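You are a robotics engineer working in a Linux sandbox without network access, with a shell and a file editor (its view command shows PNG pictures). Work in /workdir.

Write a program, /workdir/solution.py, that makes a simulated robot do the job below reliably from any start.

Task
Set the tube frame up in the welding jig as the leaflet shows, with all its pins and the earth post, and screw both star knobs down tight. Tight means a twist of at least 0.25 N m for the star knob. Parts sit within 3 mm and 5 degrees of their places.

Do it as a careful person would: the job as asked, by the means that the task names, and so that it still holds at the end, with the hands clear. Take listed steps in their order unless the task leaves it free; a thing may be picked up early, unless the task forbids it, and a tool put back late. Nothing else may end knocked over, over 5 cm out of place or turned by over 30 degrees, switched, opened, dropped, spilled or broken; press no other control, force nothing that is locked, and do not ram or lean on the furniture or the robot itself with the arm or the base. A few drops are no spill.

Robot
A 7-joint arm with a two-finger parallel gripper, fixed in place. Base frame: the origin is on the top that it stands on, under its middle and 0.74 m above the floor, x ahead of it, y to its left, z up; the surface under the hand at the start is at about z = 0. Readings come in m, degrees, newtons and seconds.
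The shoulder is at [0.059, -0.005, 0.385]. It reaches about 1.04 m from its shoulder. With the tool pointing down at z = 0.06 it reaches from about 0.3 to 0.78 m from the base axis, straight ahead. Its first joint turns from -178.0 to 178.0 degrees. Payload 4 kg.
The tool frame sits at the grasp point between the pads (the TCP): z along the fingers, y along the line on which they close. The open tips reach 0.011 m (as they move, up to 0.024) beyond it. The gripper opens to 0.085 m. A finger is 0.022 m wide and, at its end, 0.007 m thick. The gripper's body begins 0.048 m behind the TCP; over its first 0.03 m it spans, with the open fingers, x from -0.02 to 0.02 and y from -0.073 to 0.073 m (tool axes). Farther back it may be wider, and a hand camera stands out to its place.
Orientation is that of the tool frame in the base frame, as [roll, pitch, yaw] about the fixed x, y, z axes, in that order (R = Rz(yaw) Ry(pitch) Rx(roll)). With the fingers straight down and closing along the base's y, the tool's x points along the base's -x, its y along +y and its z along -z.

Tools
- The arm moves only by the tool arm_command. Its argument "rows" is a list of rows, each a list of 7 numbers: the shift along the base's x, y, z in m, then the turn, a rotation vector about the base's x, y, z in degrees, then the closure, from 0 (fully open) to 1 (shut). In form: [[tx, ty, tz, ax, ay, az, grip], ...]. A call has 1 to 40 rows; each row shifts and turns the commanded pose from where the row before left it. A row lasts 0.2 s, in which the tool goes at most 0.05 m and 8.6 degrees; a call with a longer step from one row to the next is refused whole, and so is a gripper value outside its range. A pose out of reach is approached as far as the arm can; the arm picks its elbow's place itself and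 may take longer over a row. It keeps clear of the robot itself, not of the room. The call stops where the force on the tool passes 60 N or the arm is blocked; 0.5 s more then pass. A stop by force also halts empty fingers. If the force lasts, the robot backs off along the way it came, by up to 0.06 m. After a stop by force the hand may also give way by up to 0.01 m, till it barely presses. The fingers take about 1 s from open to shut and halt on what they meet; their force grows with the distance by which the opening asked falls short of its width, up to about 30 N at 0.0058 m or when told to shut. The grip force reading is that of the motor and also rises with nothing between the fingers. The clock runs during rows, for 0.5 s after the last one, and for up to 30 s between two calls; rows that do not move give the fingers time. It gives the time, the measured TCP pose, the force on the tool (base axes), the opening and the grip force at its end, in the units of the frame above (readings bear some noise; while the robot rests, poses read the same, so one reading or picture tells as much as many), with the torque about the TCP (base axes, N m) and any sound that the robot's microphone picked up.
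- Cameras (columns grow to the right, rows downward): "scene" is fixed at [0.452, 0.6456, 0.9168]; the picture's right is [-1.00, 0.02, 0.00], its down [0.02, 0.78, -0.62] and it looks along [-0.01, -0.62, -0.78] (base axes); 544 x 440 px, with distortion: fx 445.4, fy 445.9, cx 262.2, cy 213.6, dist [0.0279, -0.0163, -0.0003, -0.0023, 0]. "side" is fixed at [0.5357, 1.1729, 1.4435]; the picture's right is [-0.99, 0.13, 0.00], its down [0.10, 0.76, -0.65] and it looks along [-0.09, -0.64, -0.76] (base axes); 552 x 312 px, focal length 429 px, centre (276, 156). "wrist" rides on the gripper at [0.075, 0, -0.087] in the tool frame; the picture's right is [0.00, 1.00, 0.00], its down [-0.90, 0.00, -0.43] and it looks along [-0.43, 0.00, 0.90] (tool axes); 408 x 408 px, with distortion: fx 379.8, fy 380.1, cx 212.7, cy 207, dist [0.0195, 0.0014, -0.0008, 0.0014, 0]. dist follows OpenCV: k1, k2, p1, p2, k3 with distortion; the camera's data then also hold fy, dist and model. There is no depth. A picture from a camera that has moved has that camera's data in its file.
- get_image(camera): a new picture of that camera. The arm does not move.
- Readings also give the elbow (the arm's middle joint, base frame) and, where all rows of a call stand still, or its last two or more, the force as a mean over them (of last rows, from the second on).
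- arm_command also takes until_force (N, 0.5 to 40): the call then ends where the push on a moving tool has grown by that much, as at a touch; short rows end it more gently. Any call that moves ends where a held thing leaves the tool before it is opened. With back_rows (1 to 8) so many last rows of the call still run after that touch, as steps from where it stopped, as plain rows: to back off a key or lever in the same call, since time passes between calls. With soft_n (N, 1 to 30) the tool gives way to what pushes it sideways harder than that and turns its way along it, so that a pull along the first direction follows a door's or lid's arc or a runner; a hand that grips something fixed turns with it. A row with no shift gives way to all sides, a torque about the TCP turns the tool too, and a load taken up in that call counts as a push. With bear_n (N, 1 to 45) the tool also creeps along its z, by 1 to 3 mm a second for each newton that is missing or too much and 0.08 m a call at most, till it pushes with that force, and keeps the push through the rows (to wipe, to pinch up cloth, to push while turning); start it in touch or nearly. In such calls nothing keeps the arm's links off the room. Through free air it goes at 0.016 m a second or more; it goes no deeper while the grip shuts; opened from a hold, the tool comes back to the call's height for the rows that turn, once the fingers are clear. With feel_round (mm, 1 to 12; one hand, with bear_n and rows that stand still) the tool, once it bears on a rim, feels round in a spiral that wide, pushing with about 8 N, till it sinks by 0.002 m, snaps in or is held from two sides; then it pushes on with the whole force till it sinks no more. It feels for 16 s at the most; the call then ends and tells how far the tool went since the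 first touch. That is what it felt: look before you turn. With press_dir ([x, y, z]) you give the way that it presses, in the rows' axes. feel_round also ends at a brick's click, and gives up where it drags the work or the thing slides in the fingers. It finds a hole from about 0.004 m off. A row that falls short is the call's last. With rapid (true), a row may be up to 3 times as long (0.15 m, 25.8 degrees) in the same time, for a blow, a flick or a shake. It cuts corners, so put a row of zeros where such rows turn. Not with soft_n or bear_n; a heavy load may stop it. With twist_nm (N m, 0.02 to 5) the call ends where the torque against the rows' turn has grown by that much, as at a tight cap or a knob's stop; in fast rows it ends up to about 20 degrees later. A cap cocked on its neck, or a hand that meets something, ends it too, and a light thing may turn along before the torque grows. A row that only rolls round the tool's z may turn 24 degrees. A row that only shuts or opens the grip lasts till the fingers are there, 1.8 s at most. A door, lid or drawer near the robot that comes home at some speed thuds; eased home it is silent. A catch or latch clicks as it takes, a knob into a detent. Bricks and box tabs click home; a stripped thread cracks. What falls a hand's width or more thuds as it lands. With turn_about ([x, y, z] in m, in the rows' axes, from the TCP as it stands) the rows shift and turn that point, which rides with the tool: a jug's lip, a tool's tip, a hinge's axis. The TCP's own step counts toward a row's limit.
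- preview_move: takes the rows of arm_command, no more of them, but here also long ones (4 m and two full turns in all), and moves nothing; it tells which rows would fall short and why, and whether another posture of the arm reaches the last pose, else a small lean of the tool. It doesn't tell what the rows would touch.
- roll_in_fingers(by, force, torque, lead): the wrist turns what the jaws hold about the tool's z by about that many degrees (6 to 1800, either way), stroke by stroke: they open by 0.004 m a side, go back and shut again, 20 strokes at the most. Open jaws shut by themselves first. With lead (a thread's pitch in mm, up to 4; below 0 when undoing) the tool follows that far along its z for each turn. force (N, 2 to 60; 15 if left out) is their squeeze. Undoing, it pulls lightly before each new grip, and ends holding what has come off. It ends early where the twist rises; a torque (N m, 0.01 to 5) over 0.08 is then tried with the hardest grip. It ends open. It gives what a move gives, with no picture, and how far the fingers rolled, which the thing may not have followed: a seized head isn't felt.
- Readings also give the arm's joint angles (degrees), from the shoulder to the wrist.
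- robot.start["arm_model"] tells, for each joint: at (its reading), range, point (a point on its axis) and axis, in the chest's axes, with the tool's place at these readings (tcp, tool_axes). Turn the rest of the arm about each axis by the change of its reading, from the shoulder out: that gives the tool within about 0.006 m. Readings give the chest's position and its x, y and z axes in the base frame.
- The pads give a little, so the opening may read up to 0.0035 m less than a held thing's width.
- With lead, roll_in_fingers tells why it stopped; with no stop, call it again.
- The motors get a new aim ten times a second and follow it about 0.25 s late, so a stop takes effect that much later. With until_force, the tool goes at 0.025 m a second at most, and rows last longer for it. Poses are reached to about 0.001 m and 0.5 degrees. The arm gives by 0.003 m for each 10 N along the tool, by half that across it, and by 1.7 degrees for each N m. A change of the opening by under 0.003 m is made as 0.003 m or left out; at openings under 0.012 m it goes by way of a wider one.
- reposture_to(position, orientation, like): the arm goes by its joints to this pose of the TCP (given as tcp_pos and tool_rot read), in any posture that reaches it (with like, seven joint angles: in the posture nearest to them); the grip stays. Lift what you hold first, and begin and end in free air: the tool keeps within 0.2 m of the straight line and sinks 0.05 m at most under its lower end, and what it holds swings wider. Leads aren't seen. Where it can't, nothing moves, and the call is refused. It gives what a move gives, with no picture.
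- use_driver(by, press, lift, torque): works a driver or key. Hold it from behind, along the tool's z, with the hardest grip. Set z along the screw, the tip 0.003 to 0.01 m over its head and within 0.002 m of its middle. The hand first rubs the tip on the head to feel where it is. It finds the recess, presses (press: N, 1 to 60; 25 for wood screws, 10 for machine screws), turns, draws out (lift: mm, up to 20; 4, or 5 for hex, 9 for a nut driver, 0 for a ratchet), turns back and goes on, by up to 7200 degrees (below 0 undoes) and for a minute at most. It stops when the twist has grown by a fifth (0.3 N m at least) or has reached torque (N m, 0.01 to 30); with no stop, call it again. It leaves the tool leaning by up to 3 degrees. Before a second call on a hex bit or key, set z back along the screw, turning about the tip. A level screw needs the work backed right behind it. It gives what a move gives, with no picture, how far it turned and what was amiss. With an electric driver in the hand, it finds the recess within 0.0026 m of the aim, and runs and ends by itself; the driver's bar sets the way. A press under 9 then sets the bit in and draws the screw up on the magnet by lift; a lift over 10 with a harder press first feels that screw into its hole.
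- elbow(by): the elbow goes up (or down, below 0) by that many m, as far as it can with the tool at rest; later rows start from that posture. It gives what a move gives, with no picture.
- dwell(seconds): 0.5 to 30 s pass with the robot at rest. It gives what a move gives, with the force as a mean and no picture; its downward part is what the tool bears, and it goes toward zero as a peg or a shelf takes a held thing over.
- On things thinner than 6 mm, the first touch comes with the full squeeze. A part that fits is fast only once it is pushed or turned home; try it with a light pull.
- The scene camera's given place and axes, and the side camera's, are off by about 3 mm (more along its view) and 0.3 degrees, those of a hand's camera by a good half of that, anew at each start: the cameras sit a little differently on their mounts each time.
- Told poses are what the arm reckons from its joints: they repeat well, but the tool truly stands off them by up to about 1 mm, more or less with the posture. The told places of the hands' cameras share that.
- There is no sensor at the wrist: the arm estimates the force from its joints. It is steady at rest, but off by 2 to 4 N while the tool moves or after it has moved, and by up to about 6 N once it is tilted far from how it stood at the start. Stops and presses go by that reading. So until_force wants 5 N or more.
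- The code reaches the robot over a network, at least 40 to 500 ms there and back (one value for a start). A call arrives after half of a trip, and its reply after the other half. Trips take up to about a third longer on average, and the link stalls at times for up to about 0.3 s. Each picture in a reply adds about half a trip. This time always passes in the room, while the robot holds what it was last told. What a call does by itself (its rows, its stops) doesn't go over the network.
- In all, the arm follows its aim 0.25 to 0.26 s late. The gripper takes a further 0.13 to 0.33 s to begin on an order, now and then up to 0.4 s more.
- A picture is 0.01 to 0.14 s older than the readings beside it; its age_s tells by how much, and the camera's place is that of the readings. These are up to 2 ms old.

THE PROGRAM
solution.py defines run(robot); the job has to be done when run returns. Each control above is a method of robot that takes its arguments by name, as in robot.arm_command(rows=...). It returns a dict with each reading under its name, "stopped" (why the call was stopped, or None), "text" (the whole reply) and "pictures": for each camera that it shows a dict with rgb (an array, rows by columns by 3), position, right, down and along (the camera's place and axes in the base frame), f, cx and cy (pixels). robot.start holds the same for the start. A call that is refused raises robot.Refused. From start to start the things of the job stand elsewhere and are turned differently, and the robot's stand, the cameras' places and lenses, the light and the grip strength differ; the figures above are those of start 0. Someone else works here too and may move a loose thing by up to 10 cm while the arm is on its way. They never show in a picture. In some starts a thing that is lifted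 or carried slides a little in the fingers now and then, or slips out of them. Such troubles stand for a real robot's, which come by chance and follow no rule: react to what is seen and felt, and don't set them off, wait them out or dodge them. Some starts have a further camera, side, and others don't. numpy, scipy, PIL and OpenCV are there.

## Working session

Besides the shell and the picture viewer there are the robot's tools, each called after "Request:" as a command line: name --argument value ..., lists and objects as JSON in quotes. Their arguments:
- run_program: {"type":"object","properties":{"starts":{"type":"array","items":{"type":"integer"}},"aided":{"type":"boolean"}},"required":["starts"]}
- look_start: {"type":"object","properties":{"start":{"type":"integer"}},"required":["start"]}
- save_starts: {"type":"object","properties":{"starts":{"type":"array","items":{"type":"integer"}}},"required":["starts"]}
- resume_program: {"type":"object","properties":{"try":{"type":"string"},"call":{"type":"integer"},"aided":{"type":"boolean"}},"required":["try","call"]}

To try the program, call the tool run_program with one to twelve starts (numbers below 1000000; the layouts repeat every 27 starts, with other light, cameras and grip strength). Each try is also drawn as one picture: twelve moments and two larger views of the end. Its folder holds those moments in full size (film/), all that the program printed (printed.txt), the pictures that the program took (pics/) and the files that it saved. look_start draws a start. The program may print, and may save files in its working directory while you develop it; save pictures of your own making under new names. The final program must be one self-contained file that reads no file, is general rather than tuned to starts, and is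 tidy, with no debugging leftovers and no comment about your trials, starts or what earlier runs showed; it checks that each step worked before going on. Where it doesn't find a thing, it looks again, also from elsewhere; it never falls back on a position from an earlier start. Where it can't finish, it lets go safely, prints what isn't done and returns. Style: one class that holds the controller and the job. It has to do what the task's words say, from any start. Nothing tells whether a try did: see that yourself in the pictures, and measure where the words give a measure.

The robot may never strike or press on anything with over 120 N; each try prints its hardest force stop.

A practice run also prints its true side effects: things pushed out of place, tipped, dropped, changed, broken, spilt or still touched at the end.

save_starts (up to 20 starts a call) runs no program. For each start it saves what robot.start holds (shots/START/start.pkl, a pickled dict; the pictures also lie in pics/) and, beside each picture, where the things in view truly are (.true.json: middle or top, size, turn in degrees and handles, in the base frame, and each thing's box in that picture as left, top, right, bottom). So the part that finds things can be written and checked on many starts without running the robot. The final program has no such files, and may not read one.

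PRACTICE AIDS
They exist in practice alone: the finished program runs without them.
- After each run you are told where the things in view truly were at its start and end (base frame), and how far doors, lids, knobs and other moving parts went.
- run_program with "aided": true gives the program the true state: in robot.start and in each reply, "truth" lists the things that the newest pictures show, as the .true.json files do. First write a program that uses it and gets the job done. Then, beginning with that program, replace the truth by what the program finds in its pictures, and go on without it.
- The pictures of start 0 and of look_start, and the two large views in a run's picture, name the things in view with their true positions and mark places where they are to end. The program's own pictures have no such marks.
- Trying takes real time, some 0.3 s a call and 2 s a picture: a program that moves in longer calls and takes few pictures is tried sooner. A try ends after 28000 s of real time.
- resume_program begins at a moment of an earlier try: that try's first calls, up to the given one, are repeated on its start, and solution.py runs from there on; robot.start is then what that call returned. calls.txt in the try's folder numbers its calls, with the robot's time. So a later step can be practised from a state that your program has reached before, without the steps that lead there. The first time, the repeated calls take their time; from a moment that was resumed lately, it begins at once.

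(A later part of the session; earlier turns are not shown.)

```bash
cd /workdir && cat src/a_head.py src/b_body.py src/c_move.py
```

```text
"""Sets a tube frame up in a welding jig: pins, tubes, clamp bars, star knobs, earth post.

Lengths are in metres and angles in degrees. A pose is a 4 x 4 matrix in the base frame.
A part's own frame has its origin in the middle of its foot, z up and x along its length.
A solid is a convex body, given as rows of planes (nx, ny, nz, d) with n . p + d <= 0 inside.
"""
import itertools
import math
from types import SimpleNamespace as Record

import cv2
import numpy as np
from scipy.linalg import block_diag
from scipy.sparse.csgraph import dijkstra
from scipy.spatial.transform import Rotation

MM = 0.001
UP = np.array([0.0, 0.0, 1.0])

# The jig, in its own frame: the origin is the middle of its top, the red ring is at +x, +y.
JIG_SIZE = np.array([350, 250, 40]) * MM
OUTER_PINS = np.array([(100, -100), (-100, -100), (100, 100), (-100, 100)]) * MM
INNER_PINS = np.array([(100, 0), (150, 0), (-100, 0), (-150, 0)]) * MM
EARTH_HOLE = np.array([150, 100]) * MM
HOLES = np.array([(x, y) for x in range(-150, 151, 50) for y in range(-100, 101, 50)
                  if (abs(x), y) != (50, 0)]) * MM
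STUDS = np.array([(50, 0), (-50, 0)]) * MM
SHANK, THREAD, PITCH = 18 * MM, 9 * MM, 1.5 * MM
HOLE_RADIUS, RING_RADII = 8 * MM, (10 * MM, 17 * MM)
LOBES, BORE_RADIUS = 7, 5.1 * MM
STAR_RADIUS, STAR_DEPTH, STAR_STAND = 19.2 * MM, 2.6 * MM, 18 * MM

# Round parts as (radius, height) along their outline; long parts as (length, width, height).
PROFILES = {
    "pin": np.array([(6.3, 0), (7.8, 1.5), (7.8, 18), (12, 18), (12, 32.5), (9, 39)]) * MM,
    "post": np.array([(6.3, 0), (7.8, 1.5), (7.8, 18), (12, 18), (12, 26), (8, 26), (8, 55),
                      (10, 55), (10, 59), (8, 61)]) * MM,
    "knob": np.array([(10.5, 0), (10.5, 12), (19.2, 12), (19.2, 25.5)]) * MM,
    "stud": np.array([(12, 0), (12, 18), (9, 22), (5, 22), (5, 47)]) * MM,
}
BLOCKS = {
    "long": np.array([274, 25, 25]) * MM,
    "short": np.array([174, 25, 25]) * MM,
    "cross": np.array([124, 25, 25]) * MM,
    "bar": np.array([170, 28, 12]) * MM,
    "rack": np.array([244, 100, 24]) * MM,
}
RACK_HOLES = np.array([(x, y) for x in range(-100, 101, 50) for y in (-27.5, 27.5)]) * MM
MITRED = ("long", "short")
TUBES, TUBE_CORNER, TUBE_WALL = ("long", "short", "cross"), 1.7 * MM, 2 * MM
FURNITURE = ("jig", "leaflet")
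PARTS = {"bar": 2, "post": 1, "long": 2, "short": 2, "cross": 2, "knob": 2, "pin": 8}

# The leaflet's easel from the side as (back, up), starting at its front edge, and its width.
EASEL = np.array([(0, 0), (190, 0), (190, 4), (156, 262), (151, 263), (0, 4)]) * MM
EASEL_WIDTH = 420 * MM

# The ways a round part rests: its pitch, and the height, half length and half width of what
# shows of it from above.
ATTITUDES = {
    "pin": {"upright": (0, 37, 10, 10), "lying": (90, 17, 19, 9), "inverted": (180, 21, 11, 11)},
    "post": {"upright": (0, 59, 10, 10), "lying": (90, 17, 30, 9), "inverted": (180, 59, 10, 10)},
    "knob": {"upright": (0, 25, 18, 18), "lying": (-90, 27, 11, 17), "inverted": (180, 16, 18, 18)},
}
NEUTRAL, BLUE, COPPER, FOREIGN = range(4)

# Where the fingers go on a resting part: the width between them, the places along the part,
# and how high their lowest corner stays over the surface, the liked values first.
GRIPS = {
    ("pin", "upright"): (24, (0,), (20,)),
    ("pin", "lying"): (24, (10, 6, 13), (2,)),
    ("pin", "inverted"): (24, (0,), (7, 11)),
    ("post", "upright"): (24, (0,), (20,)),
    ("post", "lying"): (24, (-8, -3), (2,)),
    ("post", "inverted"): (24, (0,), (30,)),
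    ("knob", "upright"): (37, (0,), (11,)),
    ("knob", "lying"): (37, (-6,), (6,)),
    ("knob", "inverted"): (37, (0,), (2,)),
    ("long", "upright"): (25, (0, 20, -20, 40, -40), (7, 13, 18)),
    ("short", "upright"): (25, (28, -28, 0, 42, -42), (7, 13, 18)),
    ("cross", "upright"): (25, (28, -28, 0, 42, -42), (7, 13, 18)),
    ("bar", "upright"): (28, (0, 22, -22, 42, -42), (2.5, 5)),
}
TILTS = (0, 5, -5, 10, -10, 17, -17, 24, -24, 31, -31, 38, -38, 45, -45, 52, -52, 59)
HOVER, PEEK = 85 * MM, 42 * MM

# A part's way into its seat, as offsets (along, outward, up, pitch) from it. A long tube is pushed
# against its pins, a short one comes in from outside the mitres, a cross tube dips one end first.
ENTRIES = {
    "pin": [(0, 0, 22, 0), (0, 0, -1, 0)],
    "post": [(0, 0, 22, 0), (0, 0, -1, 0)],
    "long": [(0, -1.5, 26, 0), (0, -1.5, 1.5, 0), (0, 1.4, 1.5, 0), (0, 1.4, -1, 0)],
    "short": [(0, 2.3, 30, 0), (0, 2.3, 21, 0), (0, 0.2, 18.5, 0), (0, 0.2, -1, 0)],
    "cross": [(-1.2, 0, 32, 2.5), (-1.2, 0, 25, 2.5), (1.2, 0, 25, 2.5), (1, 0, 19, 0), (0, 0, -1, 0)],
    "bar": [(0, 0, 26, 0), (0, 0, -1, 0)],
    "knob": [(0, 0, 15, 0), (0, 0, 5, 0)],
}

# The twist in N m that a knob has to withstand, and the degrees that the wrist gives for each N m.
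TIGHTENING, WRIST_GIVE = 0.4, 1.7
FULL_GAP = 0.0852
PLANES = 14


def pose(place=(0, 0, 0), yaw=0.0, pitch=0.0, roll=0.0):
    """The pose at a place, turned by Rz(yaw) Ry(pitch) Rx(roll)."""
    out = np.eye(4)
    out[:3, :3] = Rotation.from_euler("xyz", [roll, pitch, yaw], degrees=True).as_matrix()
    out[:len(place), 3] = place
    return out


def shifted(frame, shift):
    out = frame.copy()
    out[:3, 3] += shift
    return out


def stepped(frame, shift, turn):
    """A pose after a shift and a turn, given as a rotation vector about the base's axes."""
    out = shifted(frame, shift)
    out[:3, :3] = Rotation.from_rotvec(turn, degrees=True).as_matrix() @ frame[:3, :3]
    return out


def carry(frame, points):
    """Points given in a frame, in that frame's parent."""
    return np.asarray(points) @ frame[:3, :3].T + frame[:3, 3]


def invert(frame):
    out = np.eye(4)
    out[:3, :3] = frame[:3, :3].T
    out[:3, 3] = -frame[:3, :3].T @ frame[:3, 3]
    return out


def twisted(twists):
    """The pose, or poses, of a shift and a rotation vector in radians."""
    rows = np.reshape(twists, (-1, 6))
    out = np.tile(np.eye(4), (len(rows), 1, 1))
    out[:, :3, :3], out[:, :3, 3] = Rotation.from_rotvec(rows[:, 3:]).as_matrix(), rows[:, :3]
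    return out.reshape(*np.shape(twists)[:-1], 4, 4)


def twist_of(frame):
    return np.r_[frame[:3, 3], Rotation.from_matrix(frame[:3, :3]).as_rotvec()]


def adjoint(frame):
    """The matrix that takes a small twist from a frame to that frame's parent."""
    turn = frame[:3, :3]
    return np.block([[turn, np.cross(frame[:3, 3], turn.T).T], [np.zeros((3, 3)), turn]])


def leeway(x, y, z, roll, pitch, yaw, frame=np.eye(4)):
    """The weight matrix for a twist that may be so many mm and degrees along a frame's axes."""
    spread = np.r_[np.array([x, y, z]) * MM, np.radians([roll, pitch, yaw])] + 1e-6
    scaled = adjoint(invert(frame)) / spread[:, None]
    return scaled.T @ scaled


def turn_between(a, b):
    """The rotation vector about the base's axes that turns pose a into pose b."""
    return Rotation.from_matrix(b[:3, :3] @ a[:3, :3].T).as_rotvec(degrees=True)


def bearing(vector):
    return math.degrees(math.atan2(vector[1], vector[0]))


def heading(angle):
    return np.array([math.cos(math.radians(angle)), math.sin(math.radians(angle)), 0.0])


def wrap(angle):
    return (angle + 180) % 360 - 180


def norm(vectors):
    return np.linalg.norm(vectors, axis=-1)


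def unit(vectors):
    return vectors / np.maximum(norm(vectors), 1e-12)[..., None]


def new_thing(kind, frame, attitude="upright", doubt=0.0, score=0.0):
    """What is known of a thing: how it rests, how far that may be off, and its seat once it has one."""
    return Record(kind=kind, pose=frame, attitude=attitude, doubt=doubt, score=score, racked=False, astray=False,
                  seat=None)


class Setback(Exception):
    """A step did not work; the message says why."""


class JigSetter:
    """The controller and the job."""

    # ------------------------------------------------------------------ shapes and clearance

    @staticmethod
    def prism(outline, bottom, top, frame=np.eye(4)):
        """The solid over a convex, anticlockwise outline."""
        outline = np.asarray(outline, float)
        along = unit(np.roll(outline, -1, 0) - outline)
        out = np.c_[along[:, 1], -along[:, 0]]
        planes = np.tile([0.0, 0.0, 1.0, -top], (PLANES, 1))
        planes[1] = 0, 0, -1, bottom
        planes[2:2 + len(out)] = np.c_[out, np.zeros(len(out)), -(out * outline).sum(1)]
        return planes @ invert(frame)

    def box(self, low, high, frame=np.eye(4)):
        outline = [low[:2], (high[0], low[1]), high[:2], (low[0], high[1])]
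        return self.prism(outline, low[2], high[2], frame)

    def drum(self, radius, bottom, top, frame=np.eye(4)):
        angles = np.arange(PLANES - 2) * 2 * np.pi / (PLANES - 2)
        return self.prism(1.02 * radius * np.c_[np.cos(angles), np.sin(angles)], bottom, top, frame)

    @staticmethod
    def outline(kind):
        """A long part seen from above; a mitred tube has its longer side at +y."""
        x, y = BLOCKS[kind][:2] / 2
        cut = 2 * y if kind in MITRED else 0
        return np.array([(cut - x, -y), (x - cut, -y), (x, y), (-x, y)])

    def solids(self, kind, frame, girth=max):
        """The solids that a thing consists of; a taper counts with its girth."""
        if kind in PROFILES:
            steps = itertools.pairwise(PROFILES[kind])
            return [self.drum(girth(a[0], b[0]), a[1], b[1], frame) for a, b in steps if b[1] > a[1]]
        if kind in BLOCKS:
            return [self.prism(self.outline(kind), 0, BLOCKS[kind][2], frame)]
        if kind == "unseen":
            return [self.box((-2, 0.15, 0), (2, 2, 0.27), frame)]
        if kind == "leaflet":
            return [self.prism(EASEL, -EASEL_WIDTH / 2, EASEL_WIDTH / 2, frame @ pose(yaw=90, roll=90))]
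        x, y, height = JIG_SIZE * (0.5, 0.5, 1)
        tabs = [self.box((-x - 0.018, side - 0.011, -height), (x + 0.018, side + 0.011, 0.009 - height),
                         frame) for side in (-0.09, 0.09)]
        studs = [solid for stud in STUDS for solid in self.solids("stud", frame @ pose(stud))]
        return [self.box((-x, -y, -height), (x, y, 0), frame)] + tabs + studs

    def stand(self):
        """The robot's own plate, pedestal, column, and its pole with the head."""
        return [self.box((-0.1, -0.137, 0.068), (0.122, 0.213, 0.102)),
                self.drum(0.125, 0, 0.07),
                self.drum(0.052, 0.1, 0.43, pose(self.shoulder[:2])),
                self.drum(0.035, 0.1, 0.92, pose((-0.06, 0.17))),
                self.box((-0.1, 0.105, 0.76), (0.045, 0.235, 0.93))]

    def obstacles(self, without=(), margin_of_doubt=True):
        """All solids known to stand in the way."""
        found = self.stand()
        for thing in self.things:
            if not any(thing is other for other in without):
                grown = (0, 0, 0, thing.doubt if margin_of_doubt else 0)
                found += [solid - grown for solid in self.solids(thing.kind, thing.pose)]
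        return np.array(found)

    def furniture(self):
        """The solids that stay where they are."""
        return self.obstacles([thing for thing in self.things if thing.kind not in FURNITURE and not thing.seat], False)

    def airspace(self):
        """The obstacles, and a layer over the table and the jig for things that may have moved there."""
        layers = [self.box((-2, -2, -1), (2, 2, self.level + 0.045))]
        if self.calibrated:
            layers.append(self.box(JIG_SIZE * (-0.5, -0.5, 0), JIG_SIZE * (0.5, 0.5, 0.9), self.jig.pose))
        return np.vstack([self.obstacles(), layers])

    def skin(self, kind):
        """Points on a part's surface, in its own frame."""
        if kind in PROFILES:
            ring = np.array([heading(angle) for angle in range(0, 360, 30)])
            return np.vstack([ring * radius + UP * z for radius, z in PROFILES[kind]])
        if kind == "jig":
            return np.array(list(itertools.product((-0.5, 0.5), (-0.5, 0.5), (-1, 0)))) * JIG_SIZE
        if kind == "leaflet":
            return np.array([(x, *corner) for x in np.linspace(-0.5, 0.5, 9) * EASEL_WIDTH for corner in EASEL])
        corners = self.outline(kind)
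        rim = np.vstack([np.linspace(a, b, int(norm(b - a) / 0.012) + 2)
                         for a, b in zip(corners, np.roll(corners, -1, 0))])
        return np.vstack([np.c_[rim, np.full(len(rim), z)] for z in (0, BLOCKS[kind][2])])

    @staticmethod
    def tip_reach(gap):
        """How far the finger tips stand out beyond the TCP at an opening."""
        return math.sqrt(0.05715 ** 2 - (gap / 2 - 0.0049) ** 2) - 0.0323

    def hand_balls(self, gap):
        """Balls (x, y, z, radius) in the tool frame that outline the hand and the wrist."""
        tip = self.tip_reach(gap) / MM
        finger = [(x, y, tip - up, 0) for x in (-11, -5.5, 0, 5.5, 11) for y in (0, 7)
                  for up in (0, 6, 12, 20, 28)]
        finger += [(x, y, tip - up, 0) for x in (-7.5, 0, 7.5)
                   for y, up in ((13, 6), (13, 13), (13.5, 20), (15, 27))]
        finger += [(x, y, tip - up, 5) for x in (-10, 0, 10)
                   for y, up in ((3, 39), (12, 38), (24, 46), (3, 52))]
        finger = np.array(finger, float) + (0, gap / 2 / MM, 0, 0)
        middle = (gap / 2 / MM + 20 + 56) / 2
        side = [(x, y, z, 12) for x in (-7, 7) for y, z in ((middle, -52), (56, -76), (24, -68))]
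        side = np.vstack([finger, side])
        body = [(x, y, -58, 10) for x in (-10, 10) for y in (-10, 10)]
        body += [(-42, y, z, 16) for y in (-6, 6) for z in (-95, -115)]
        body += [(80, y, -100, 19) for y in (-8, 8)] + [(55, 0, -112, 14)]
        body += [(62, y, -149, 23) for y in (-26, 0, 26)]
        body += [(0, 0, -z, 46) for z in (125, 160, 200, 240, 280, 310)]
        return np.vstack([side, side * (1, -1, 1, 1), np.add(body, (0, 0, 0, 3))]) * MM

    def load_balls(self, kind, in_hand):
        points = carry(in_hand, self.skin(kind))
        return np.c_[points, np.zeros(len(points))]

    def clearance(self, tools, balls, solids, floor=True):
        """For each tool pose, the least distance of the balls from the solids, table and wall."""
        tools = np.asarray(tools).reshape(-1, 4, 4)
        points = (tools[:, None, :3, :3] @ balls[None, :, :3, None])[..., 0] + tools[:, None, :3, 3]
        return self.distance(points, balls[:, 3], solids, floor).min(1)

    def distance(self, points, radii, solids, floor=True):
        """Distances up to 0.05 from balls (poses x balls x 3) to solids, table and wall."""
        least = np.full(points.shape[:2], 0.05)
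        if floor:
            least = np.minimum(least, points[..., 2] - self.level - radii)
        if self.table is not None:
            off_table = (points @ self.table[2:6, :3].T + self.table[2:6, 3]).max(-1)
            in_own_room = 0.45 - norm(points[..., :2])
            least = np.minimum(least, np.maximum(-off_table, in_own_room) - radii)
        middles = points.mean(1)
        spread = (norm(points - middles[:, None]) + radii).max(1)
        for solid in solids:
            near = (middles @ solid[:, :3].T + solid[:, 3]).max(-1) < spread + 0.05
            if near.any():
                apart = (solid[:, :3] @ points[near].reshape(-1, 3).T + solid[:, 3:]).max(0)
                least[near] = np.minimum(least[near], apart.reshape(-1, len(radii)) - radii)
        return least

    # ------------------------------------------------------------------ kinematics

    def learn_arm(self):
        start = self.robot.start
        model = start["arm_model"]
        chest = pose(start["chest position"])
        chest[:3, :3] = np.array(start["chest axes"]).T
        self.home = np.array(model["at"])
        self.limits = np.array(model["range"]).T
        self.pivots = carry(chest, model["point"])
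        self.axes = unit(np.array(model["axis"]) @ chest[:3, :3].T)
        tool = pose(model["tcp"])
        tool[:3, :3] = Rotation.from_matrix(np.array(model["tool_axes"]).T).as_matrix()
        self.home_tool = chest @ tool
        self.shoulder = np.array([*self.pivots[0, :2], self.pivots[1, 2]])
        joints = [self.shoulder, self.pivots[3], self.pivots[5], self.home_tool[:3, 3]]
        self.links = norm(np.diff(joints, axis=0))

    def forward(self, joints):
        """Tool poses, elbows and wrists for rows of joint angles."""
        joints = np.atleast_2d(joints)
        chain = np.tile(np.eye(4), (len(joints), 1, 1))
        places = []
        for axis, pivot, turn in zip(self.axes, self.pivots, (joints - self.home).T):
            places.append(chain[:, :3, :3] @ pivot + chain[:, :3, 3])
            step = np.tile(np.eye(4), (len(joints), 1, 1))
            step[:, :3, :3] = Rotation.from_rotvec(turn[:, None] * axis, degrees=True).as_matrix()
            step[:, :3, 3] = pivot - step[:, :3, :3] @ pivot
            chain = chain @ step
        return chain @ self.home_tool, places[3], places[5]

    def in_reach(self, tools):
        """Whether the wrist is neither too near the shoulder nor too far from it."""
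        tools = np.asarray(tools)
        span = norm(tools[..., :3, 3] - tools[..., :3, 2] * self.links[2] - self.shoulder)
        return (span > 0.254) & (span < 0.722)

    def postures(self, tool):
        """Joint angles that reach a tool pose, and how awkward each posture is."""
        if not self.in_reach(tool):
            return np.zeros((0, 7)), np.zeros(0)
        upper, fore, hand = self.links
        wrist = tool[:3, 3] - tool[:3, 2] * hand - self.shoulder
        span = norm(wrist)
        bend = math.acos((span ** 2 - upper ** 2 - fore ** 2) / (2 * upper * fore))
        lift = math.atan2(fore * math.sin(bend), upper + fore * math.cos(bend))
        swivel = np.arange(-48, 49, 6) + 0.01
        aim = Rotation.from_euler("ZY", [math.atan2(wrist[1], wrist[0]), math.acos(wrist[2] / span)])
        arm = (aim * Rotation.from_euler("z", swivel[:, None], degrees=True)
               * Rotation.from_euler("y", -lift))
        rest = ((arm * Rotation.from_euler("y", bend)).inv()
                * Rotation.from_matrix(tool[:3, :3] @ np.diag([-1.0, -1.0, 1.0])))

        def both_ways(turns):
            m = turns.as_matrix()
            angles = np.degrees([np.arctan2(m[:, 1, 2], m[:, 0, 2]), np.arccos(m[:, 2, 2].clip(-1, 1)),
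                                 np.arctan2(m[:, 2, 1], -m[:, 2, 0])]).T
            return angles, angles * (1, -1, 1) + (180, 0, 180)

        bends = np.full(len(swivel), math.degrees(bend))
        joints = np.vstack([np.c_[a, bends, b] for a in both_ways(arm) for b in both_ways(rest)])
        joints = wrap(joints * (1, 1, -1, 1, -1, 1, -1))
        spare = np.array([8, 8, 8, 0, 12, 8, 14])
        fine = ((joints > self.limits[0] + spare) & (joints < self.limits[1] - spare)).all(1)
        fine &= np.abs(joints[:, 2]) < 100
        awkward = ((np.tile(swivel, 4) / 30) ** 2 + (joints[:, 2] / 70) ** 2
                   + (joints[:, 4] / 90) ** 2 + (joints[:, 6] / 125) ** 4
                   + (np.minimum(joints[:, 1] + 8, 0) / 12) ** 2)
        return joints[fine], awkward[fine]

    def arm_clearance(self, joints, solids):
        """The least clearance of upper arm and forearm in each of these postures."""
        _, elbows, wrists = self.forward(joints)
        shares = np.linspace(0, 1, 7)[:, None]
        links = np.concatenate([self.shoulder + (elbows - self.shoulder)[:, None] * shares[3:],
                                elbows[:, None] + (wrists - elbows)[:, None] * shares[1:]], 1)
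        radii = np.array([50, 52, 60, 70, 60, 50, 45, 45, 50, 55]) * MM
        return self.distance(links, radii, solids).min(1)

    def easiest(self, tool, near=None, count=1):
        """The best postures for a tool pose that keep the arm off its stand, with their costs."""
        joints, cost = self.postures(tool)
        if len(joints):
            room = self.arm_clearance(joints, self.stand())
            joints, cost = joints[room > 0.012], (cost + 40 * (0.05 - room))[room > 0.012]
            if near is not None:
                cost = cost + np.abs(joints - near).sum(1) / 150
        order = np.argsort(cost)[:3 * count:3]
        return joints[order], cost[order]

    def moving_balls(self):
        balls = self.hand_balls(self.gap)
        if self.held:
            balls = np.vstack([balls, self.load_balls(self.held.kind, self.held.in_hand)])
        return balls

    def detours(self, here, end, scatter):
        """Postures to go by: over both ends of a way, round the stand, and some at random."""
        stops = []
        for joints in (here, end):
            tool = self.forward(joints)[0][0]
            offset = (tool[:3, 3] - self.shoulder) * (1, 1, 0)
            for rise, share in ((0.07, 0), (0.13, 0.3), (0.2, 1), (0, 0.6)):
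                inward = (unit(offset) * 0.42 - offset) * share
                stops += list(self.easiest(shifted(tool, UP * rise + inward), joints, 2)[0])
            stops += list(joints + self.dice.normal(size=(scatter, 7)) * (30, 15, 30, 12, 20, 12, 20))
        for side, spin, (out, height) in itertools.product(range(-150, 91, 30), (here[6], end[6]),
                                                           ((0.3, 0.2), (0.42, 0.22), (0.42, 0.33))):
            hub = self.shoulder * (1, 1, 0) + heading(side) * out + UP * height
            stops += list(self.easiest(pose(hub, side + spin, roll=180))[0])
        stops = np.array(stops).reshape(-1, 7)
        return stops[((stops > self.limits[0] + 4) & (stops < self.limits[1] - 4)).all(1)]

    def route(self, goal, barred=()):
        """Postures that lead to a tool pose clear of everything, not through the barred ones."""
        balls, solids = self.moving_balls(), self.airspace()
        here = np.array(self.reading["joint angles"])

        def rooms(joints):
            return self.arm_clearance(joints, solids), self.clearance(self.forward(joints)[0], balls, solids)

        def free(a, b):
            steps = np.linspace(a, b, int(np.abs(b - a).max() / 2.5) + 3)
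            if any(np.abs(steps[1:] - joints).max(1).min() < 3 for joints in barred):
                return False
            return all(room.min() >= min(wanted, room[0] - 0.001, room[-1] - 0.001)
                       for room, wanted in zip(rooms(steps), (0.008, 0.02)))

        ends, extra = self.easiest(goal, here, 3)
        if not len(ends):
            raise Setback("the place is out of reach")
        if free(here, ends[0]):
            return [ends[0]]
        for scatter in (0, 60):
            stops = self.detours(here, ends[0], scatter)
            arm, hand = rooms(stops)
            nodes = np.vstack([here, ends, stops[(arm > 0.01) & (hand > 0.02)]])
            costs = np.abs(nodes[:, None] - nodes).max(-1) + 25
            passed = set()
            for _ in range(400):
                lengths, before = dijkstra(costs, indices=0, return_predecessors=True)
                totals = lengths[1:1 + len(ends)] + 60 * extra
                if not np.isfinite(totals.min()):
                    break
                way = [1 + int(np.argmin(totals))]
                while way[0] != 0:
                    way.insert(0, before[way[0]])
                for a, b in itertools.pairwise(way):
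                    if (a, b) not in passed and not free(nodes[a], nodes[b]):
                        costs[a, b] = costs[b, a] = np.inf
                        break
                    passed.add((a, b))
                else:
                    return list(nodes[way[1:]])
        raise Setback("no clear way to the place")
    # ------------------------------------------------------------------ moving

    def note(self, reading, aim=None):
        """Keeps a reading and the commanded pose, and checks the grip. Tells whether the arm followed."""
        self.reading = reading
        self.tool = pose(reading["tcp_pos"], *reading["tool_rot"][::-1])
        self.gap = reading["finger_gap"]
        followed = aim is not None and not reading["stopped"] and norm(aim[:3, 3] - self.tool[:3, 3]) < 0.008
        self.aim = aim if followed else self.tool
        if self.held and not self.spans(self.held.width):
            held, self.held = self.held, None
            self.set_gap(0)
            if self.gap > 0.005:
                self.held, held.width = held, self.gap
            raise Setback("it has slipped")
        return followed

    def spans(self, width):
        return -0.0045 < self.gap - width < 0.002

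    def command(self, tools, **options):
        """Moves through some poses, a row for each. Tells whether it got there without a stop."""
        aim, rows = self.aim, []
        for tool in tools:
            shift, turn = np.round(tool[:3, 3] - aim[:3, 3], 4), np.round(turn_between(aim, tool), 1)
            aim = stepped(aim, shift, turn)
            rows.append(np.r_[shift, turn, self.closure].tolist())
        try:
            reading = self.robot.arm_command(rows=rows, **options)
        except self.robot.Refused as refusal:
            raise Setback(f"a move was refused: {refusal}") from None
        return self.note(reading, aim)

    def line(self, *goals, step=0.02, **options):
        """Moves in straight lines through some poses, with a short rest at each."""
        tools = []
        for here, goal in itertools.pairwise((self.aim, *goals)):
            shift, turn = goal[:3, 3] - here[:3, 3], turn_between(here, goal)
            count = min(40 // len(goals) - 1, math.ceil(max(norm(shift) / step, norm(turn) / 5, 1)))
            tools += [stepped(here, shift * share, turn * share) for share in np.arange(1, count + 1) / count] + [goal]
        return self.command(tools, **options)

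    def feel_to(self, *goals, force=8):
        """Moves slowly through some poses, ending at a touch. Tells whether there was none."""
        return self.line(*goals, step=0.005, until_force=force)

    def travel(self, goal):
        """Goes to a pose in free air, by the joints, round whatever stands in the way."""
        barred = []
        while len(barred) < 6:
            here = np.array(self.reading["joint angles"])
            stops = []
            for stop in self.route(goal, barred[2:]):
                count = math.ceil(max(np.abs(stop - here) / (60, 60, 60, 60, 90, 60, 360)))
                stops += list(np.linspace(here, stop, max(count, 1) + 1)[1:])
                here = stop
            for tool, stop in zip(list(self.forward(stops)[0][:-1]) + [goal], stops):
                if not self.repose(tool, stop):
                    barred.append(stop)
                    if len(barred) <= 2 and self.glide(tool, stop) and tool is goal:
                        return
                    break
            else:
                return
        raise Setback("the arm found no way to the place")

    def glide(self, tool, joints):
        """The tool's path of one stretch of a way, with the posture left to the arm."""
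        tools = [*self.forward(np.linspace(self.reading["joint angles"], joints, 6)[1:-1])[0], tool]
        return all(self.line(goal) for goal in tools) and norm(turn_between(self.tool, tool)) < 2

    def repose(self, tool, joints):
        """One stretch of a way by the joints. Tells whether the robot took it."""
        angles = Rotation.from_matrix(tool[:3, :3]).as_euler("xyz", degrees=True)
        try:
            reading = self.robot.reposture_to(position=tool[:3, 3].tolist(), orientation=angles.tolist(),
                                              like=joints.tolist())
        except self.robot.Refused:
            return False
        self.note(reading, tool)
        if reading["stopped"]:
            raise Setback(f"the arm was stopped: {reading['stopped']}")
        return True

    def set_gap(self, gap):
        self.closure = min(1.0, max(0.0, 1 - gap / FULL_GAP))
        self.command([self.aim])
```

```bash
cd /workdir && cat src/d_view.py src/e_fit.py
```

```text
    # ------------------------------------------------------------------ pictures

    @staticmethod
    def told_camera(picture):
        camera = pose(picture["position"])
        axes = np.array([picture["right"], picture["down"], picture["along"]]).T
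        camera[:3, :3] = Rotation.from_matrix(axes).as_matrix()
        return camera

    def make_view(self, picture, on_hand):
        """A picture with its camera. A hand camera's view also keeps the tool's pose."""
        view = Record(rgb=np.asarray(picture["rgb"], np.float32), gap=self.gap, slopes=None, classes=None,
                      tool=self.tool if on_hand else None,
                      camera=self.tool @ self.mount if on_hand else self.told_camera(picture),
                      focal=np.array([picture["f"], picture.get("fy", picture["f"])]),
                      centre=np.array([picture["cx"], picture["cy"]]),
                      dist=np.array(picture.get("dist", np.zeros(5)), float))
        view.open = self.finger_mask(view)
        return view

    def snap(self, camera="wrist"):
        picture = self.robot.get_image(camera=camera)["pictures"][camera]
        return self.make_view(picture, camera == "wrist")

    @staticmethod
    def project(view, points, camera=None):
        """Pixels of points; those outside the lens's field land far off the picture."""
        local = carry(invert(view.camera if camera is None else camera), points)
        depth = np.maximum(local[..., 2], 1e-4)
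        x, y = local[..., 0] / depth, local[..., 1] / depth
        k1, k2, p1, p2, k3 = view.dist
        r2 = np.minimum(x * x + y * y, 1.0)
        swell = 1 + r2 * (k1 + r2 * (k2 + r2 * k3))
        bent = np.stack([x * swell + 2 * p1 * x * y + p2 * (r2 + 2 * x * x),
                         y * swell + p1 * (r2 + 2 * y * y) + 2 * p2 * x * y], -1)
        return (bent * view.focal + view.centre).clip(-5000, 5000)

    @staticmethod
    def cast(view, pixels, height):
        """Where the rays through pixels meet a level plane."""
        matrix = np.array([[view.focal[0], 0, view.centre[0]], [0, view.focal[1], view.centre[1]],
                           [0, 0, 1]])
        flat = cv2.undistortPoints(np.asarray(pixels, float).reshape(-1, 1, 2), matrix, view.dist)
        rays = np.c_[flat[:, 0], np.ones(len(flat))] @ view.camera[:3, :3].T
        eye = view.camera[:3, 3]
        return eye + rays * ((height - eye[2]) / np.minimum(rays[:, 2], -1e-6))[:, None]

    @staticmethod
    def sample(image, pixels, outside=0.0):
        """An image's values at pixels, given as rows x columns x 2."""
        pixels = pixels.astype(np.float32)
        return cv2.remap(image, pixels[..., 0], pixels[..., 1], cv2.INTER_LINEAR,
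                         borderMode=cv2.BORDER_CONSTANT, borderValue=(outside,) * 4)

    @staticmethod
    def grid(frame, low, high, step, height):
        """A level grid of points, rows along a frame's y and columns along its x."""
        x, y = np.meshgrid(np.arange(low[0], high[0], step), np.arange(low[1], high[1], step))
        points = carry(frame, np.stack([x, y, np.zeros_like(x)], -1))
        points[..., 2] = height
        return points

    def camera_at(self, target, distance, side, slant):
        """The tool pose whose camera looks at a target, slanted from above towards a bearing.

        The camera's bracket points towards that bearing too.
        """
        camera = pose(target, side, slant) @ pose((0, 0, distance), yaw=-90, roll=180)
        return camera @ invert(self.mount)

    @staticmethod
    def hidden(points, eye, solids):
        """Which points a solid hides from an eye."""
        shut = np.zeros(len(points), bool)
        for solid in solids:
            at_eye = (solid[:, :3] @ eye + solid[:, 3])[:, None]
            at_point = solid[:, :3] @ points.T + solid[:, 3:]
            if ((at_eye > 0) & (at_point > 0)).any(0).all():
                continue
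            change = at_eye - at_point
            crossing = at_eye / np.where(np.abs(change) < 1e-12, 1e-12, change)
            enters = np.where(change > -1e-12, crossing, 0).max(0).clip(0, None)
            leaves = np.where(change > -1e-12, 1, crossing).min(0).clip(None, 1)
            shut |= enters < leaves
        return shut

    def finger_boxes(self, gap):
        """The two fingers as boxes in the tool frame, each by its lowest and highest corner."""
        boxes = np.array([((-11, 0, -38), (11, 7.5, 0)), ((-8, 0, -38), (8, 14, -6)),
                          ((-15, 0, -52), (15, 32, -38)), ((-20, -12, -70), (20, 32, -52))])
        boxes = boxes * MM + (0, gap / 2, self.tip_reach(gap))
        return np.sort(np.vstack([boxes, boxes * (1, -1, 1)]), 1)

    def finger_solids(self, view):
        return [self.box(low, high, view.tool) for low, high in self.finger_boxes(view.gap)]

    def finger_mask(self, view):
        """1 where a picture shows the room, 0 where it shows the robot's fingers."""
        mask = np.ones(view.rgb.shape[:2], np.uint8)
        if view.tool is None:
            return mask
        for box in self.finger_boxes(view.gap):
            pixels = self.project(view, carry(view.tool, list(itertools.product(*box.T))))
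            cv2.fillConvexPoly(mask, cv2.convexHull(np.round(pixels).astype(np.int32)), 0)
        return cv2.erode(mask, np.ones((9, 9) if self.calibrated else (19, 19)))

    def in_sight(self, view, points, solids=(), masked=True):
        """Which points a view shows."""
        shape, points = points.shape[:-1], points.reshape(-1, 3)
        pixels = np.round(self.project(view, points)).astype(int)
        seen = ((pixels > 2) & (pixels < np.array(view.open.shape[::-1]) - 3)).all(1)
        if masked:
            seen[seen] = view.open[pixels[seen, 1], pixels[seen, 0]] > 0
        if seen.any():
            seen[seen] = ~self.hidden(points[seen], view.camera[:3, 3], solids)
        return seen.reshape(shape)

    def foresee(self, tool):
        """The view that the open hand would have at a tool pose, without its picture."""
        return Record(**{**vars(self.first_view), "tool": tool, "camera": tool @ self.mount})

    def vantages(self, target, distance, slants=(0, 12, -12, 25, -25), without=(), unlike=()):
        """Tool poses for a look at a target, the handiest first; not from directions used before."""
        options = list(itertools.product(range(0, 360, 20), slants))
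        tools = np.array([self.camera_at(target, distance, *option) for option in options])
        fine = self.in_reach(tools)
        if fine.any():
            fine[fine] = self.clearance(tools[fine], self.moving_balls(), self.airspace()) > 0.022
        solids = self.obstacles(without, False)
        round_it = target + 0.012 * np.array([heading(angle) for angle in range(0, 360, 60)])
        found = []
        for tool, (_, slant) in zip(tools[fine], np.array(options)[fine]):
            eye = (tool @ self.mount)[:3, 3]
            _, costs = self.easiest(tool, self.reading["joint angles"])
            if len(costs):
                cost = costs[0] + 0.12 * abs(slant - slants[0]) + 8 * self.hidden(round_it, eye, solids).mean()
                for other in unlike:
                    apart = math.degrees(norm(unit(eye - target) - unit(other.camera[:3, 3] - target)))
                    cost += 0.3 * max(0, 32 - apart)
                found.append((cost, tool))
        return [tool for _, tool in sorted(found, key=lambda entry: entry[0])]

    def look_from(self, tools):
        """A picture from the first of these tool poses that the arm gets to."""
        for tool in tools[:4]:
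            try:
                self.travel(tool)
            except Setback:
                continue
            return self.snap()
        raise Setback("found no place to look from")

    # ------------------------------------------------------------------ the jig and the table

    def spot_jig(self, views):
        """The jig's rough pose from the pattern of its yellow rings, or None."""
        step = 0.002
        points = self.grid(np.eye(4), (-0.4, -0.9), (0.9, 0.9), step, JIG_SIZE[2])
        flats = [self.sample(view.rgb, self.project(view, points)) for view in views]
        radius = np.hypot(*np.mgrid[-13:14, -13:14]) * step

        def ringed(image):
            ring, round_it, hole = [cv2.filter2D(image, -1, (mask / mask.sum()).astype(np.float32))
                                    for mask in ((radius > 0.0105) & (radius < 0.0165),
                                                 (radius > 0.02) & (radius < 0.025), radius < 0.007)]
            return ring - np.maximum(round_it, hole)

        yellow = np.max([ringed(flat[..., :2].mean(-1) - flat[..., 2]) for flat in flats], 0)
        red = np.max([ringed(flat[..., 0] - flat[..., 1]) for flat in flats], 0)
        peaks = (yellow == cv2.dilate(yellow, np.ones((15, 15)))) & (yellow > 12)
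        rings = points[peaks][np.argsort(-yellow[peaks])[:12]]
        pattern = np.c_[np.vstack([OUTER_PINS, INNER_PINS]), np.zeros(8)]
        best, best_score = None, 5.0
        for (a, b), (c, d) in itertools.product(itertools.permutations(rings, 2),
                                                itertools.combinations(pattern, 2)):
            if abs(norm(b - a) - norm(d - c)) > 0.008 or norm(d - c) < 0.19:
                continue
            jig = pose((a + b) / 2, bearing(b - a) - bearing(d - c)) @ pose(-(c + d) / 2)
            misses = norm(carry(jig, pattern)[:, None] - rings).min(1)
            cell = (carry(jig, [*EARTH_HOLE, 0]) - points[0, 0])[:2] / step
            redness = self.sample(red, cell[None, None])[0, 0]
            score = np.exp(-(misses / 0.006) ** 2).sum() + min(redness, 50) / 100
            if redness > 8 and score > best_score:
                best, best_score = jig, score
        return best

    def find_table(self, views):
        """The table top as a solid: the wood round the jig, squared to the jig."""
        step, low = 0.005, np.array([-1.1, -0.9])
        points = self.grid(self.jig.pose, low, -low, step, 0.0)
        wood = np.zeros(points.shape[:2], np.uint8)
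        for view in views:
            red, green, blue = np.moveaxis(self.sample(view.rgb, self.project(view, points)), -1, 0)
            wood |= (red > green) & (green > 1.17 * blue) & (red > 1.4 * blue + 5)
        wood = cv2.morphologyEx(wood, cv2.MORPH_OPEN, np.ones((5, 5)))
        _, labels, stats, _ = cv2.connectedComponentsWithStats(cv2.dilate(wood, np.ones((13, 13))))
        rows, columns = np.nonzero(wood & (labels == 1 + np.argmax(stats[1:, cv2.CC_STAT_AREA])))
        first, last = np.percentile(np.c_[columns, rows], (0.3, 99.7), axis=0) * step + low
        return self.box((*first, -1), (*last, 2), self.jig.pose)

    def on_table(self, points, margin=0.0):
        return (points @ self.table[2:6, :3].T + self.table[2:6, 3]).max(-1) < -margin

    def survey_poses(self, known=(), distance=0.46, slants=(0, 12, -12, 25, -25)):
        """Tool poses from which the hand camera sees what the known views leave of the table."""
        step = 0.02
        cells = self.grid(self.jig.pose, (-1.1, -0.9), (1.1, 0.9), step, 0.025)
        solids = self.furniture()
        wanted = self.on_table(cells, 0.02) & (norm(cells - self.shoulder * (1, 1, 0)) < 1.0)
        covers = self.distance(cells.reshape(1, -1, 3) + UP * 0.01, np.zeros(cells.size // 3), solids)
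        wanted &= covers.reshape(wanted.shape) > 0.005

        def strike(view):
            rays = unit(view.camera[:3, 3] - cells)
            wanted[self.in_sight(view, cells, solids) & (rays[..., 2] > 0.8)] = False

        for view in known:
            strike(view)
        found = []
        disc = cv2.getStructuringElement(cv2.MORPH_ELLIPSE, (19, 19)).astype(np.float32)
        for _ in range(24):
            gain = cv2.filter2D(wanted.astype(np.float32), -1, disc, borderType=cv2.BORDER_CONSTANT)
            if gain.max() < 9:
                break
            near = wanted & (norm(cells - cells.reshape(-1, 3)[np.argmax(gain)]) < 0.19)
            tools = self.vantages(cells[near].mean(0), distance, slants, self.things)
            before = wanted.sum()
            if tools:
                strike(self.foresee(tools[0]))
            if before - wanted.sum() >= 6:
                found.append(tools[:4])
            else:
                wanted &= ~near
        return sorted(found, key=lambda tools: bearing(tools[0][:3, 3] - self.shoulder))


    # ------------------------------------------------------------------ fitting shapes to pictures

    def contours(self, kind, eye):
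        """Points and tangents of the edges that a thing shows to an eye, in its own frame."""
        def loop(points):
            return np.c_[points, unit(np.roll(points, -1, 0) - np.roll(points, 1, 0))]

        def circle(radius, z, centre=(0, 0), spacing=1.5 * MM):
            angles = np.linspace(0, 2 * np.pi, max(16, int(2 * np.pi * radius / spacing)), False)
            return loop(np.c_[np.cos(angles), np.sin(angles), 0 * angles] * radius + (*centre, z))

        def stretch(a, b, spacing=1.5 * MM):
            count = min(40, int(norm(np.subtract(b, a)) / spacing))
            points = np.linspace(a, b, count + 2)[1:-1]
            return np.c_[points, np.tile(unit(np.subtract(b, a)), (count, 1))]

        def ring_of(corners):
            return [stretch(a, b) for a, b in zip(corners, np.roll(corners, -1, 0))]

        def flanks(radius, low, high):
            if norm(eye[:2]) < 0.3 * abs(eye[2] - high) + radius:
                return []
            feet = [radius * heading(bearing(eye) + side * math.degrees(math.acos(radius / norm(eye[:2]))))
                    for side in (-1, 1)]
            return [stretch(foot + UP * low, foot + UP * high) for foot in feet]

        body = self.solids(kind, np.eye(4), min)
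        if kind == "jig":
            edges = [circle(HOLE_RADIUS, 0, hole, 3 * MM) for hole in HOLES]
            edges += [circle(radius, 0, hole, 3 * MM) for radius in RING_RADII
                      for hole in np.vstack([OUTER_PINS, INNER_PINS, EARTH_HOLE])]
        elif kind == "knob":
            angles = np.linspace(0, 2 * np.pi, 84, False)
            radii = STAR_RADIUS - STAR_DEPTH * (1 - np.cos(angles * LOBES)) / 2
            star = np.c_[np.cos(angles), np.sin(angles), 0 * angles] * radii[:, None]
            (hub, _), (_, low), _, (_, high) = PROFILES[kind]
            edges = [loop(star + UP * low), loop(star + UP * high), circle(hub, 0), circle(hub, low)]
            edges += [circle(BORE_RADIUS, z, spacing=MM) for z in (0, high)] + flanks(hub, 0, low)
            if norm(eye[:2]) > 0.3 * abs(eye[2] - high) + STAR_RADIUS:
                across = np.cross(unit(star - eye * (1, 1, 0)), eye)[:, 2]
                edges += [stretch(tip + UP * low, tip + UP * high) for tip in star[[across.argmin(), across.argmax()]]]
            body = [self.drum(hub, 0, low), self.drum(STAR_RADIUS - STAR_DEPTH / 2, low, high)]
        elif kind in PROFILES:
            edges = [circle(radius, z) for radius, z in PROFILES[kind]]
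            for (radius, low), (other, high) in itertools.pairwise(PROFILES[kind]):
                edges += flanks(radius, low, high) if radius == other else []
        elif kind == "leaflet":
            edges = ring_of(np.c_[np.array([-1, 1, 1, -1]) * EASEL_WIDTH / 2, EASEL[[5, 5, 4, 4]]])
            body = []
        else:
            height = BLOCKS[kind][2]
            corners, body = np.c_[self.outline(kind), np.zeros(4)], []
            edges = ring_of(corners + UP * height)
            for side in edges[::2] if kind in TUBES else []:
                side[:, 2] -= TUBE_CORNER
            for a, b in (corners[[1, 2]], corners[[3, 0]]) if kind != "rack" else ():
                if np.cross(b - a, UP) @ (eye - a) > 0.1 * norm(b - a) * norm(eye - a):
                    face = np.array([a + UP * height, a, b, b + UP * height])
                    edges += ring_of(face)[:3]
                    if kind in TUBES:
                        edges += ring_of(face + (face.mean(0) - face) * 2 * TUBE_WALL / height)
            holes = {"bar": [(0, 0)], "rack": RACK_HOLES}.get(kind, [])
            edges += [circle(BORE_RADIUS if kind == "bar" else HOLE_RADIUS, height, hole, MM) for hole in holes]
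        edges = np.vstack(edges)
        edges = edges[~self.hidden(edges[:, :3], eye, [solid + (0, 0, 0, 0.5 * MM) for solid in body])]
        return edges[:, :3], edges[:, 3:]

    def shown_edges(self, view, kind, frame, solids=(), held=False):
        """A thing's edge points that a view shows, in its own frame, and their normals in the picture."""
        points, tangents = self.contours(kind, carry(invert(frame), view.camera[:3, 3]))
        if held:
            seen = self.in_sight(view, carry(frame, points), self.finger_solids(view), masked=False)
        else:
            seen = self.in_sight(view, carry(frame, points), solids)
        points, tangents = points[seen], tangents[seen]
        along = unit(self.project(view, carry(frame, points + 1e-4 * tangents))
                     - self.project(view, carry(frame, points)))
        return points, along[:, ::-1] * (1, -1)

    def edge_strength(self, view, pixels, normals):
        """How strongly the colour changes across edges, at pixels given as edges x trials x 2."""
        if view.slopes is None:
            smooth = cv2.GaussianBlur(view.rgb, (0, 0), 0.7)
            view.slopes = [cv2.Scharr(smooth, -1, *way, scale=1 / 32) for way in ((1, 0), (0, 1))]
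        by_x, by_y = [self.sample(slope, pixels) for slope in view.slopes]
        x, y = normals.T[:, :, None, None]
        return (norm(by_x * x + by_y * y) - 0.7 * norm(by_y * x - by_x * y)).clip(0, None)

    def likeness(self, kind, frames, views, solids=(), held=False, like=None):
        """For some poses much like one, the share of a thing's edges that the views bear out."""
        frames = np.asarray(frames).reshape(-1, 4, 4)
        total, count = np.zeros(len(frames)), 0
        for view in views:
            points, normals = self.shown_edges(view, kind, frames[0] if like is None else like, solids, held)
            if len(points):
                moved = np.einsum("fij,pj->pfi", frames[:, :3, :3], points) + frames[:, :3, 3]
                strength = self.edge_strength(view, self.project(view, moved), normals)
                total += (strength / (strength + 8)).sum(0)
                count += len(points)
        return total / (count + 10)

    def edge_equations(self, view, kind, frame, reach, solids=(), held=False):
        """Normal equations for the twist that lays a thing's edges on those in a picture."""
        points, normals = self.shown_edges(view, kind, frame, solids, held)
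        if len(points) < 8:
            return np.zeros((6, 6)), np.zeros(6)
        pixels = self.project(view, carry(frame, points))
        offsets = np.arange(-2 * reach - 1, 2 * reach + 1.01, 0.5)
        trials = pixels[:, None] + offsets[:, None] * normals[:, None]
        strength = self.edge_strength(view, trials, normals)
        strength = cv2.GaussianBlur(strength, (5, 1), 1.0)
        left, middle, right = strength[:, :-2], strength[:, 1:-1], strength[:, 2:]
        merit = (middle >= left) * (middle > right) * middle / (middle + 12)
        rows, best = np.arange(len(points)), np.argmax(merit * np.exp(-(offsets[1:-1] / reach) ** 2 / 2), 1)
        left, middle, right = left[rows, best], middle[rows, best], right[rows, best]
        misses = offsets[best + 1] + 0.25 * (right - left) / np.maximum(2 * middle - left - right, 1e-3)
        weights = (merit[rows, best] > 0) * middle ** 2 / (middle ** 2 + 36) / (1 + (misses / (0.6 * reach)) ** 2) ** 2
        misses = np.where(weights > 0, misses, 0)
        slopes = np.array([((self.project(view, carry(frame @ twisted(step), points)) - pixels) * normals).sum(1)
                           for step in np.eye(6) * 1e-5]) * 1e5
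        return (slopes * weights) @ slopes.T, (slopes * weights) @ misses

    def fit(self, kind, frame, views, loose, solids=(), held=False, reaches=(3, 2, 1.5, 1, 1), expected=None):
        """The pose near a given one, within a leeway of the expected one, that fits the views best."""
        start = frame if expected is None else expected
        for reach in reaches:
            matrix, vector = loose, -loose @ twist_of(invert(start) @ frame)
            for view in views:
                more = self.edge_equations(view, kind, frame, reach, solids, held)
                matrix, vector = matrix + more[0], vector + more[1]
            frame = frame @ twisted(np.linalg.solve(matrix, vector))
        return frame

    def best_shift(self, kind, frame, views, span, step, solids=()):
        """The level shift of a pose, up to a span, at which the views bear out most edges."""
        steps = np.arange(-round(span / step), round(span / step) + 1) * step
        frames = [shifted(frame, (x, y, 0)) for x in steps for y in steps]
        return frames[int(np.argmax(self.likeness(kind, frames, views, solids, like=frame)))]

    def agreement(self, frames, points, views, images):
        """For some poses, the mean of the views' images over a thing's points, summed over the views."""
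        moved = np.einsum("fij,pj->fpi", frames[:, :3, :3], points) + frames[:, None, :3, 3]
        return sum(self.sample(image, self.project(view, moved)).mean(1) for view, image in zip(views, images))

    def climb(self, merit, frames, spread, keep=12):
        """Poses, the best first, found by scattering ever more closely round those of most merit."""
        spread = np.r_[np.multiply(spread[:3], MM), np.radians(spread[3:])]
        for scale in 0.65 ** np.arange(8):
            twists = self.dice.normal(size=(keep, 40, 6)) * spread * scale
            twists[:, 0] = 0
            frames = (frames[np.argsort(-merit(frames))[:keep], None] @ twisted(twists)).reshape(-1, 4, 4)
        return frames[np.argsort(-merit(frames))]

    def calibrate(self, views):
        """Finds the jig's pose and how the hand camera sits on its mount, from views of the holes."""
        for _ in range(3):
            matrix = block_diag(leeway(20, 20, 5, 0, 0, 5), leeway(2, 2, 2, 0.3, 0.3, 0.3))
            vector = -matrix @ np.r_[np.zeros(6), twist_of(invert(self.told_mount) @ self.mount)]
            for view in views:
                if len(self.shown_edges(view, "jig", self.jig.pose)[0]) < 200:
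                    continue
                seen = self.best_shift("jig", self.jig.pose, [view], 0.008, 0.001)
                seen = self.fit("jig", seen, [view], leeway(5, 5, 5, 1, 1, 1), reaches=(2, 1.5, 1, 1))
                sureness = self.edge_equations(view, "jig", seen, 1)[0] + np.eye(6)
                arm = leeway(0.4, 0.4, 0.4, 0.05, 0.05, 0.05, invert(self.jig.pose) @ view.tool)
                spread = np.linalg.inv(sureness) + np.linalg.inv(arm)
                effect = np.c_[np.eye(6), -adjoint(invert(self.jig.pose) @ view.camera)]
                weighed = effect.T @ np.linalg.inv(spread)
                matrix += weighed @ effect
                vector += weighed @ twist_of(invert(self.jig.pose) @ seen)
            change = np.linalg.solve(matrix, vector)
            self.jig.pose = self.jig.pose @ twisted(change[:6])
            self.mount = self.mount @ twisted(change[6:])
            for view in views:
                view.camera = view.tool @ self.mount
        self.level = self.jig.pose[2, 3] - JIG_SIZE[2]
        self.calibrated = True
        for view in views:
            view.open = self.finger_mask(view)
```

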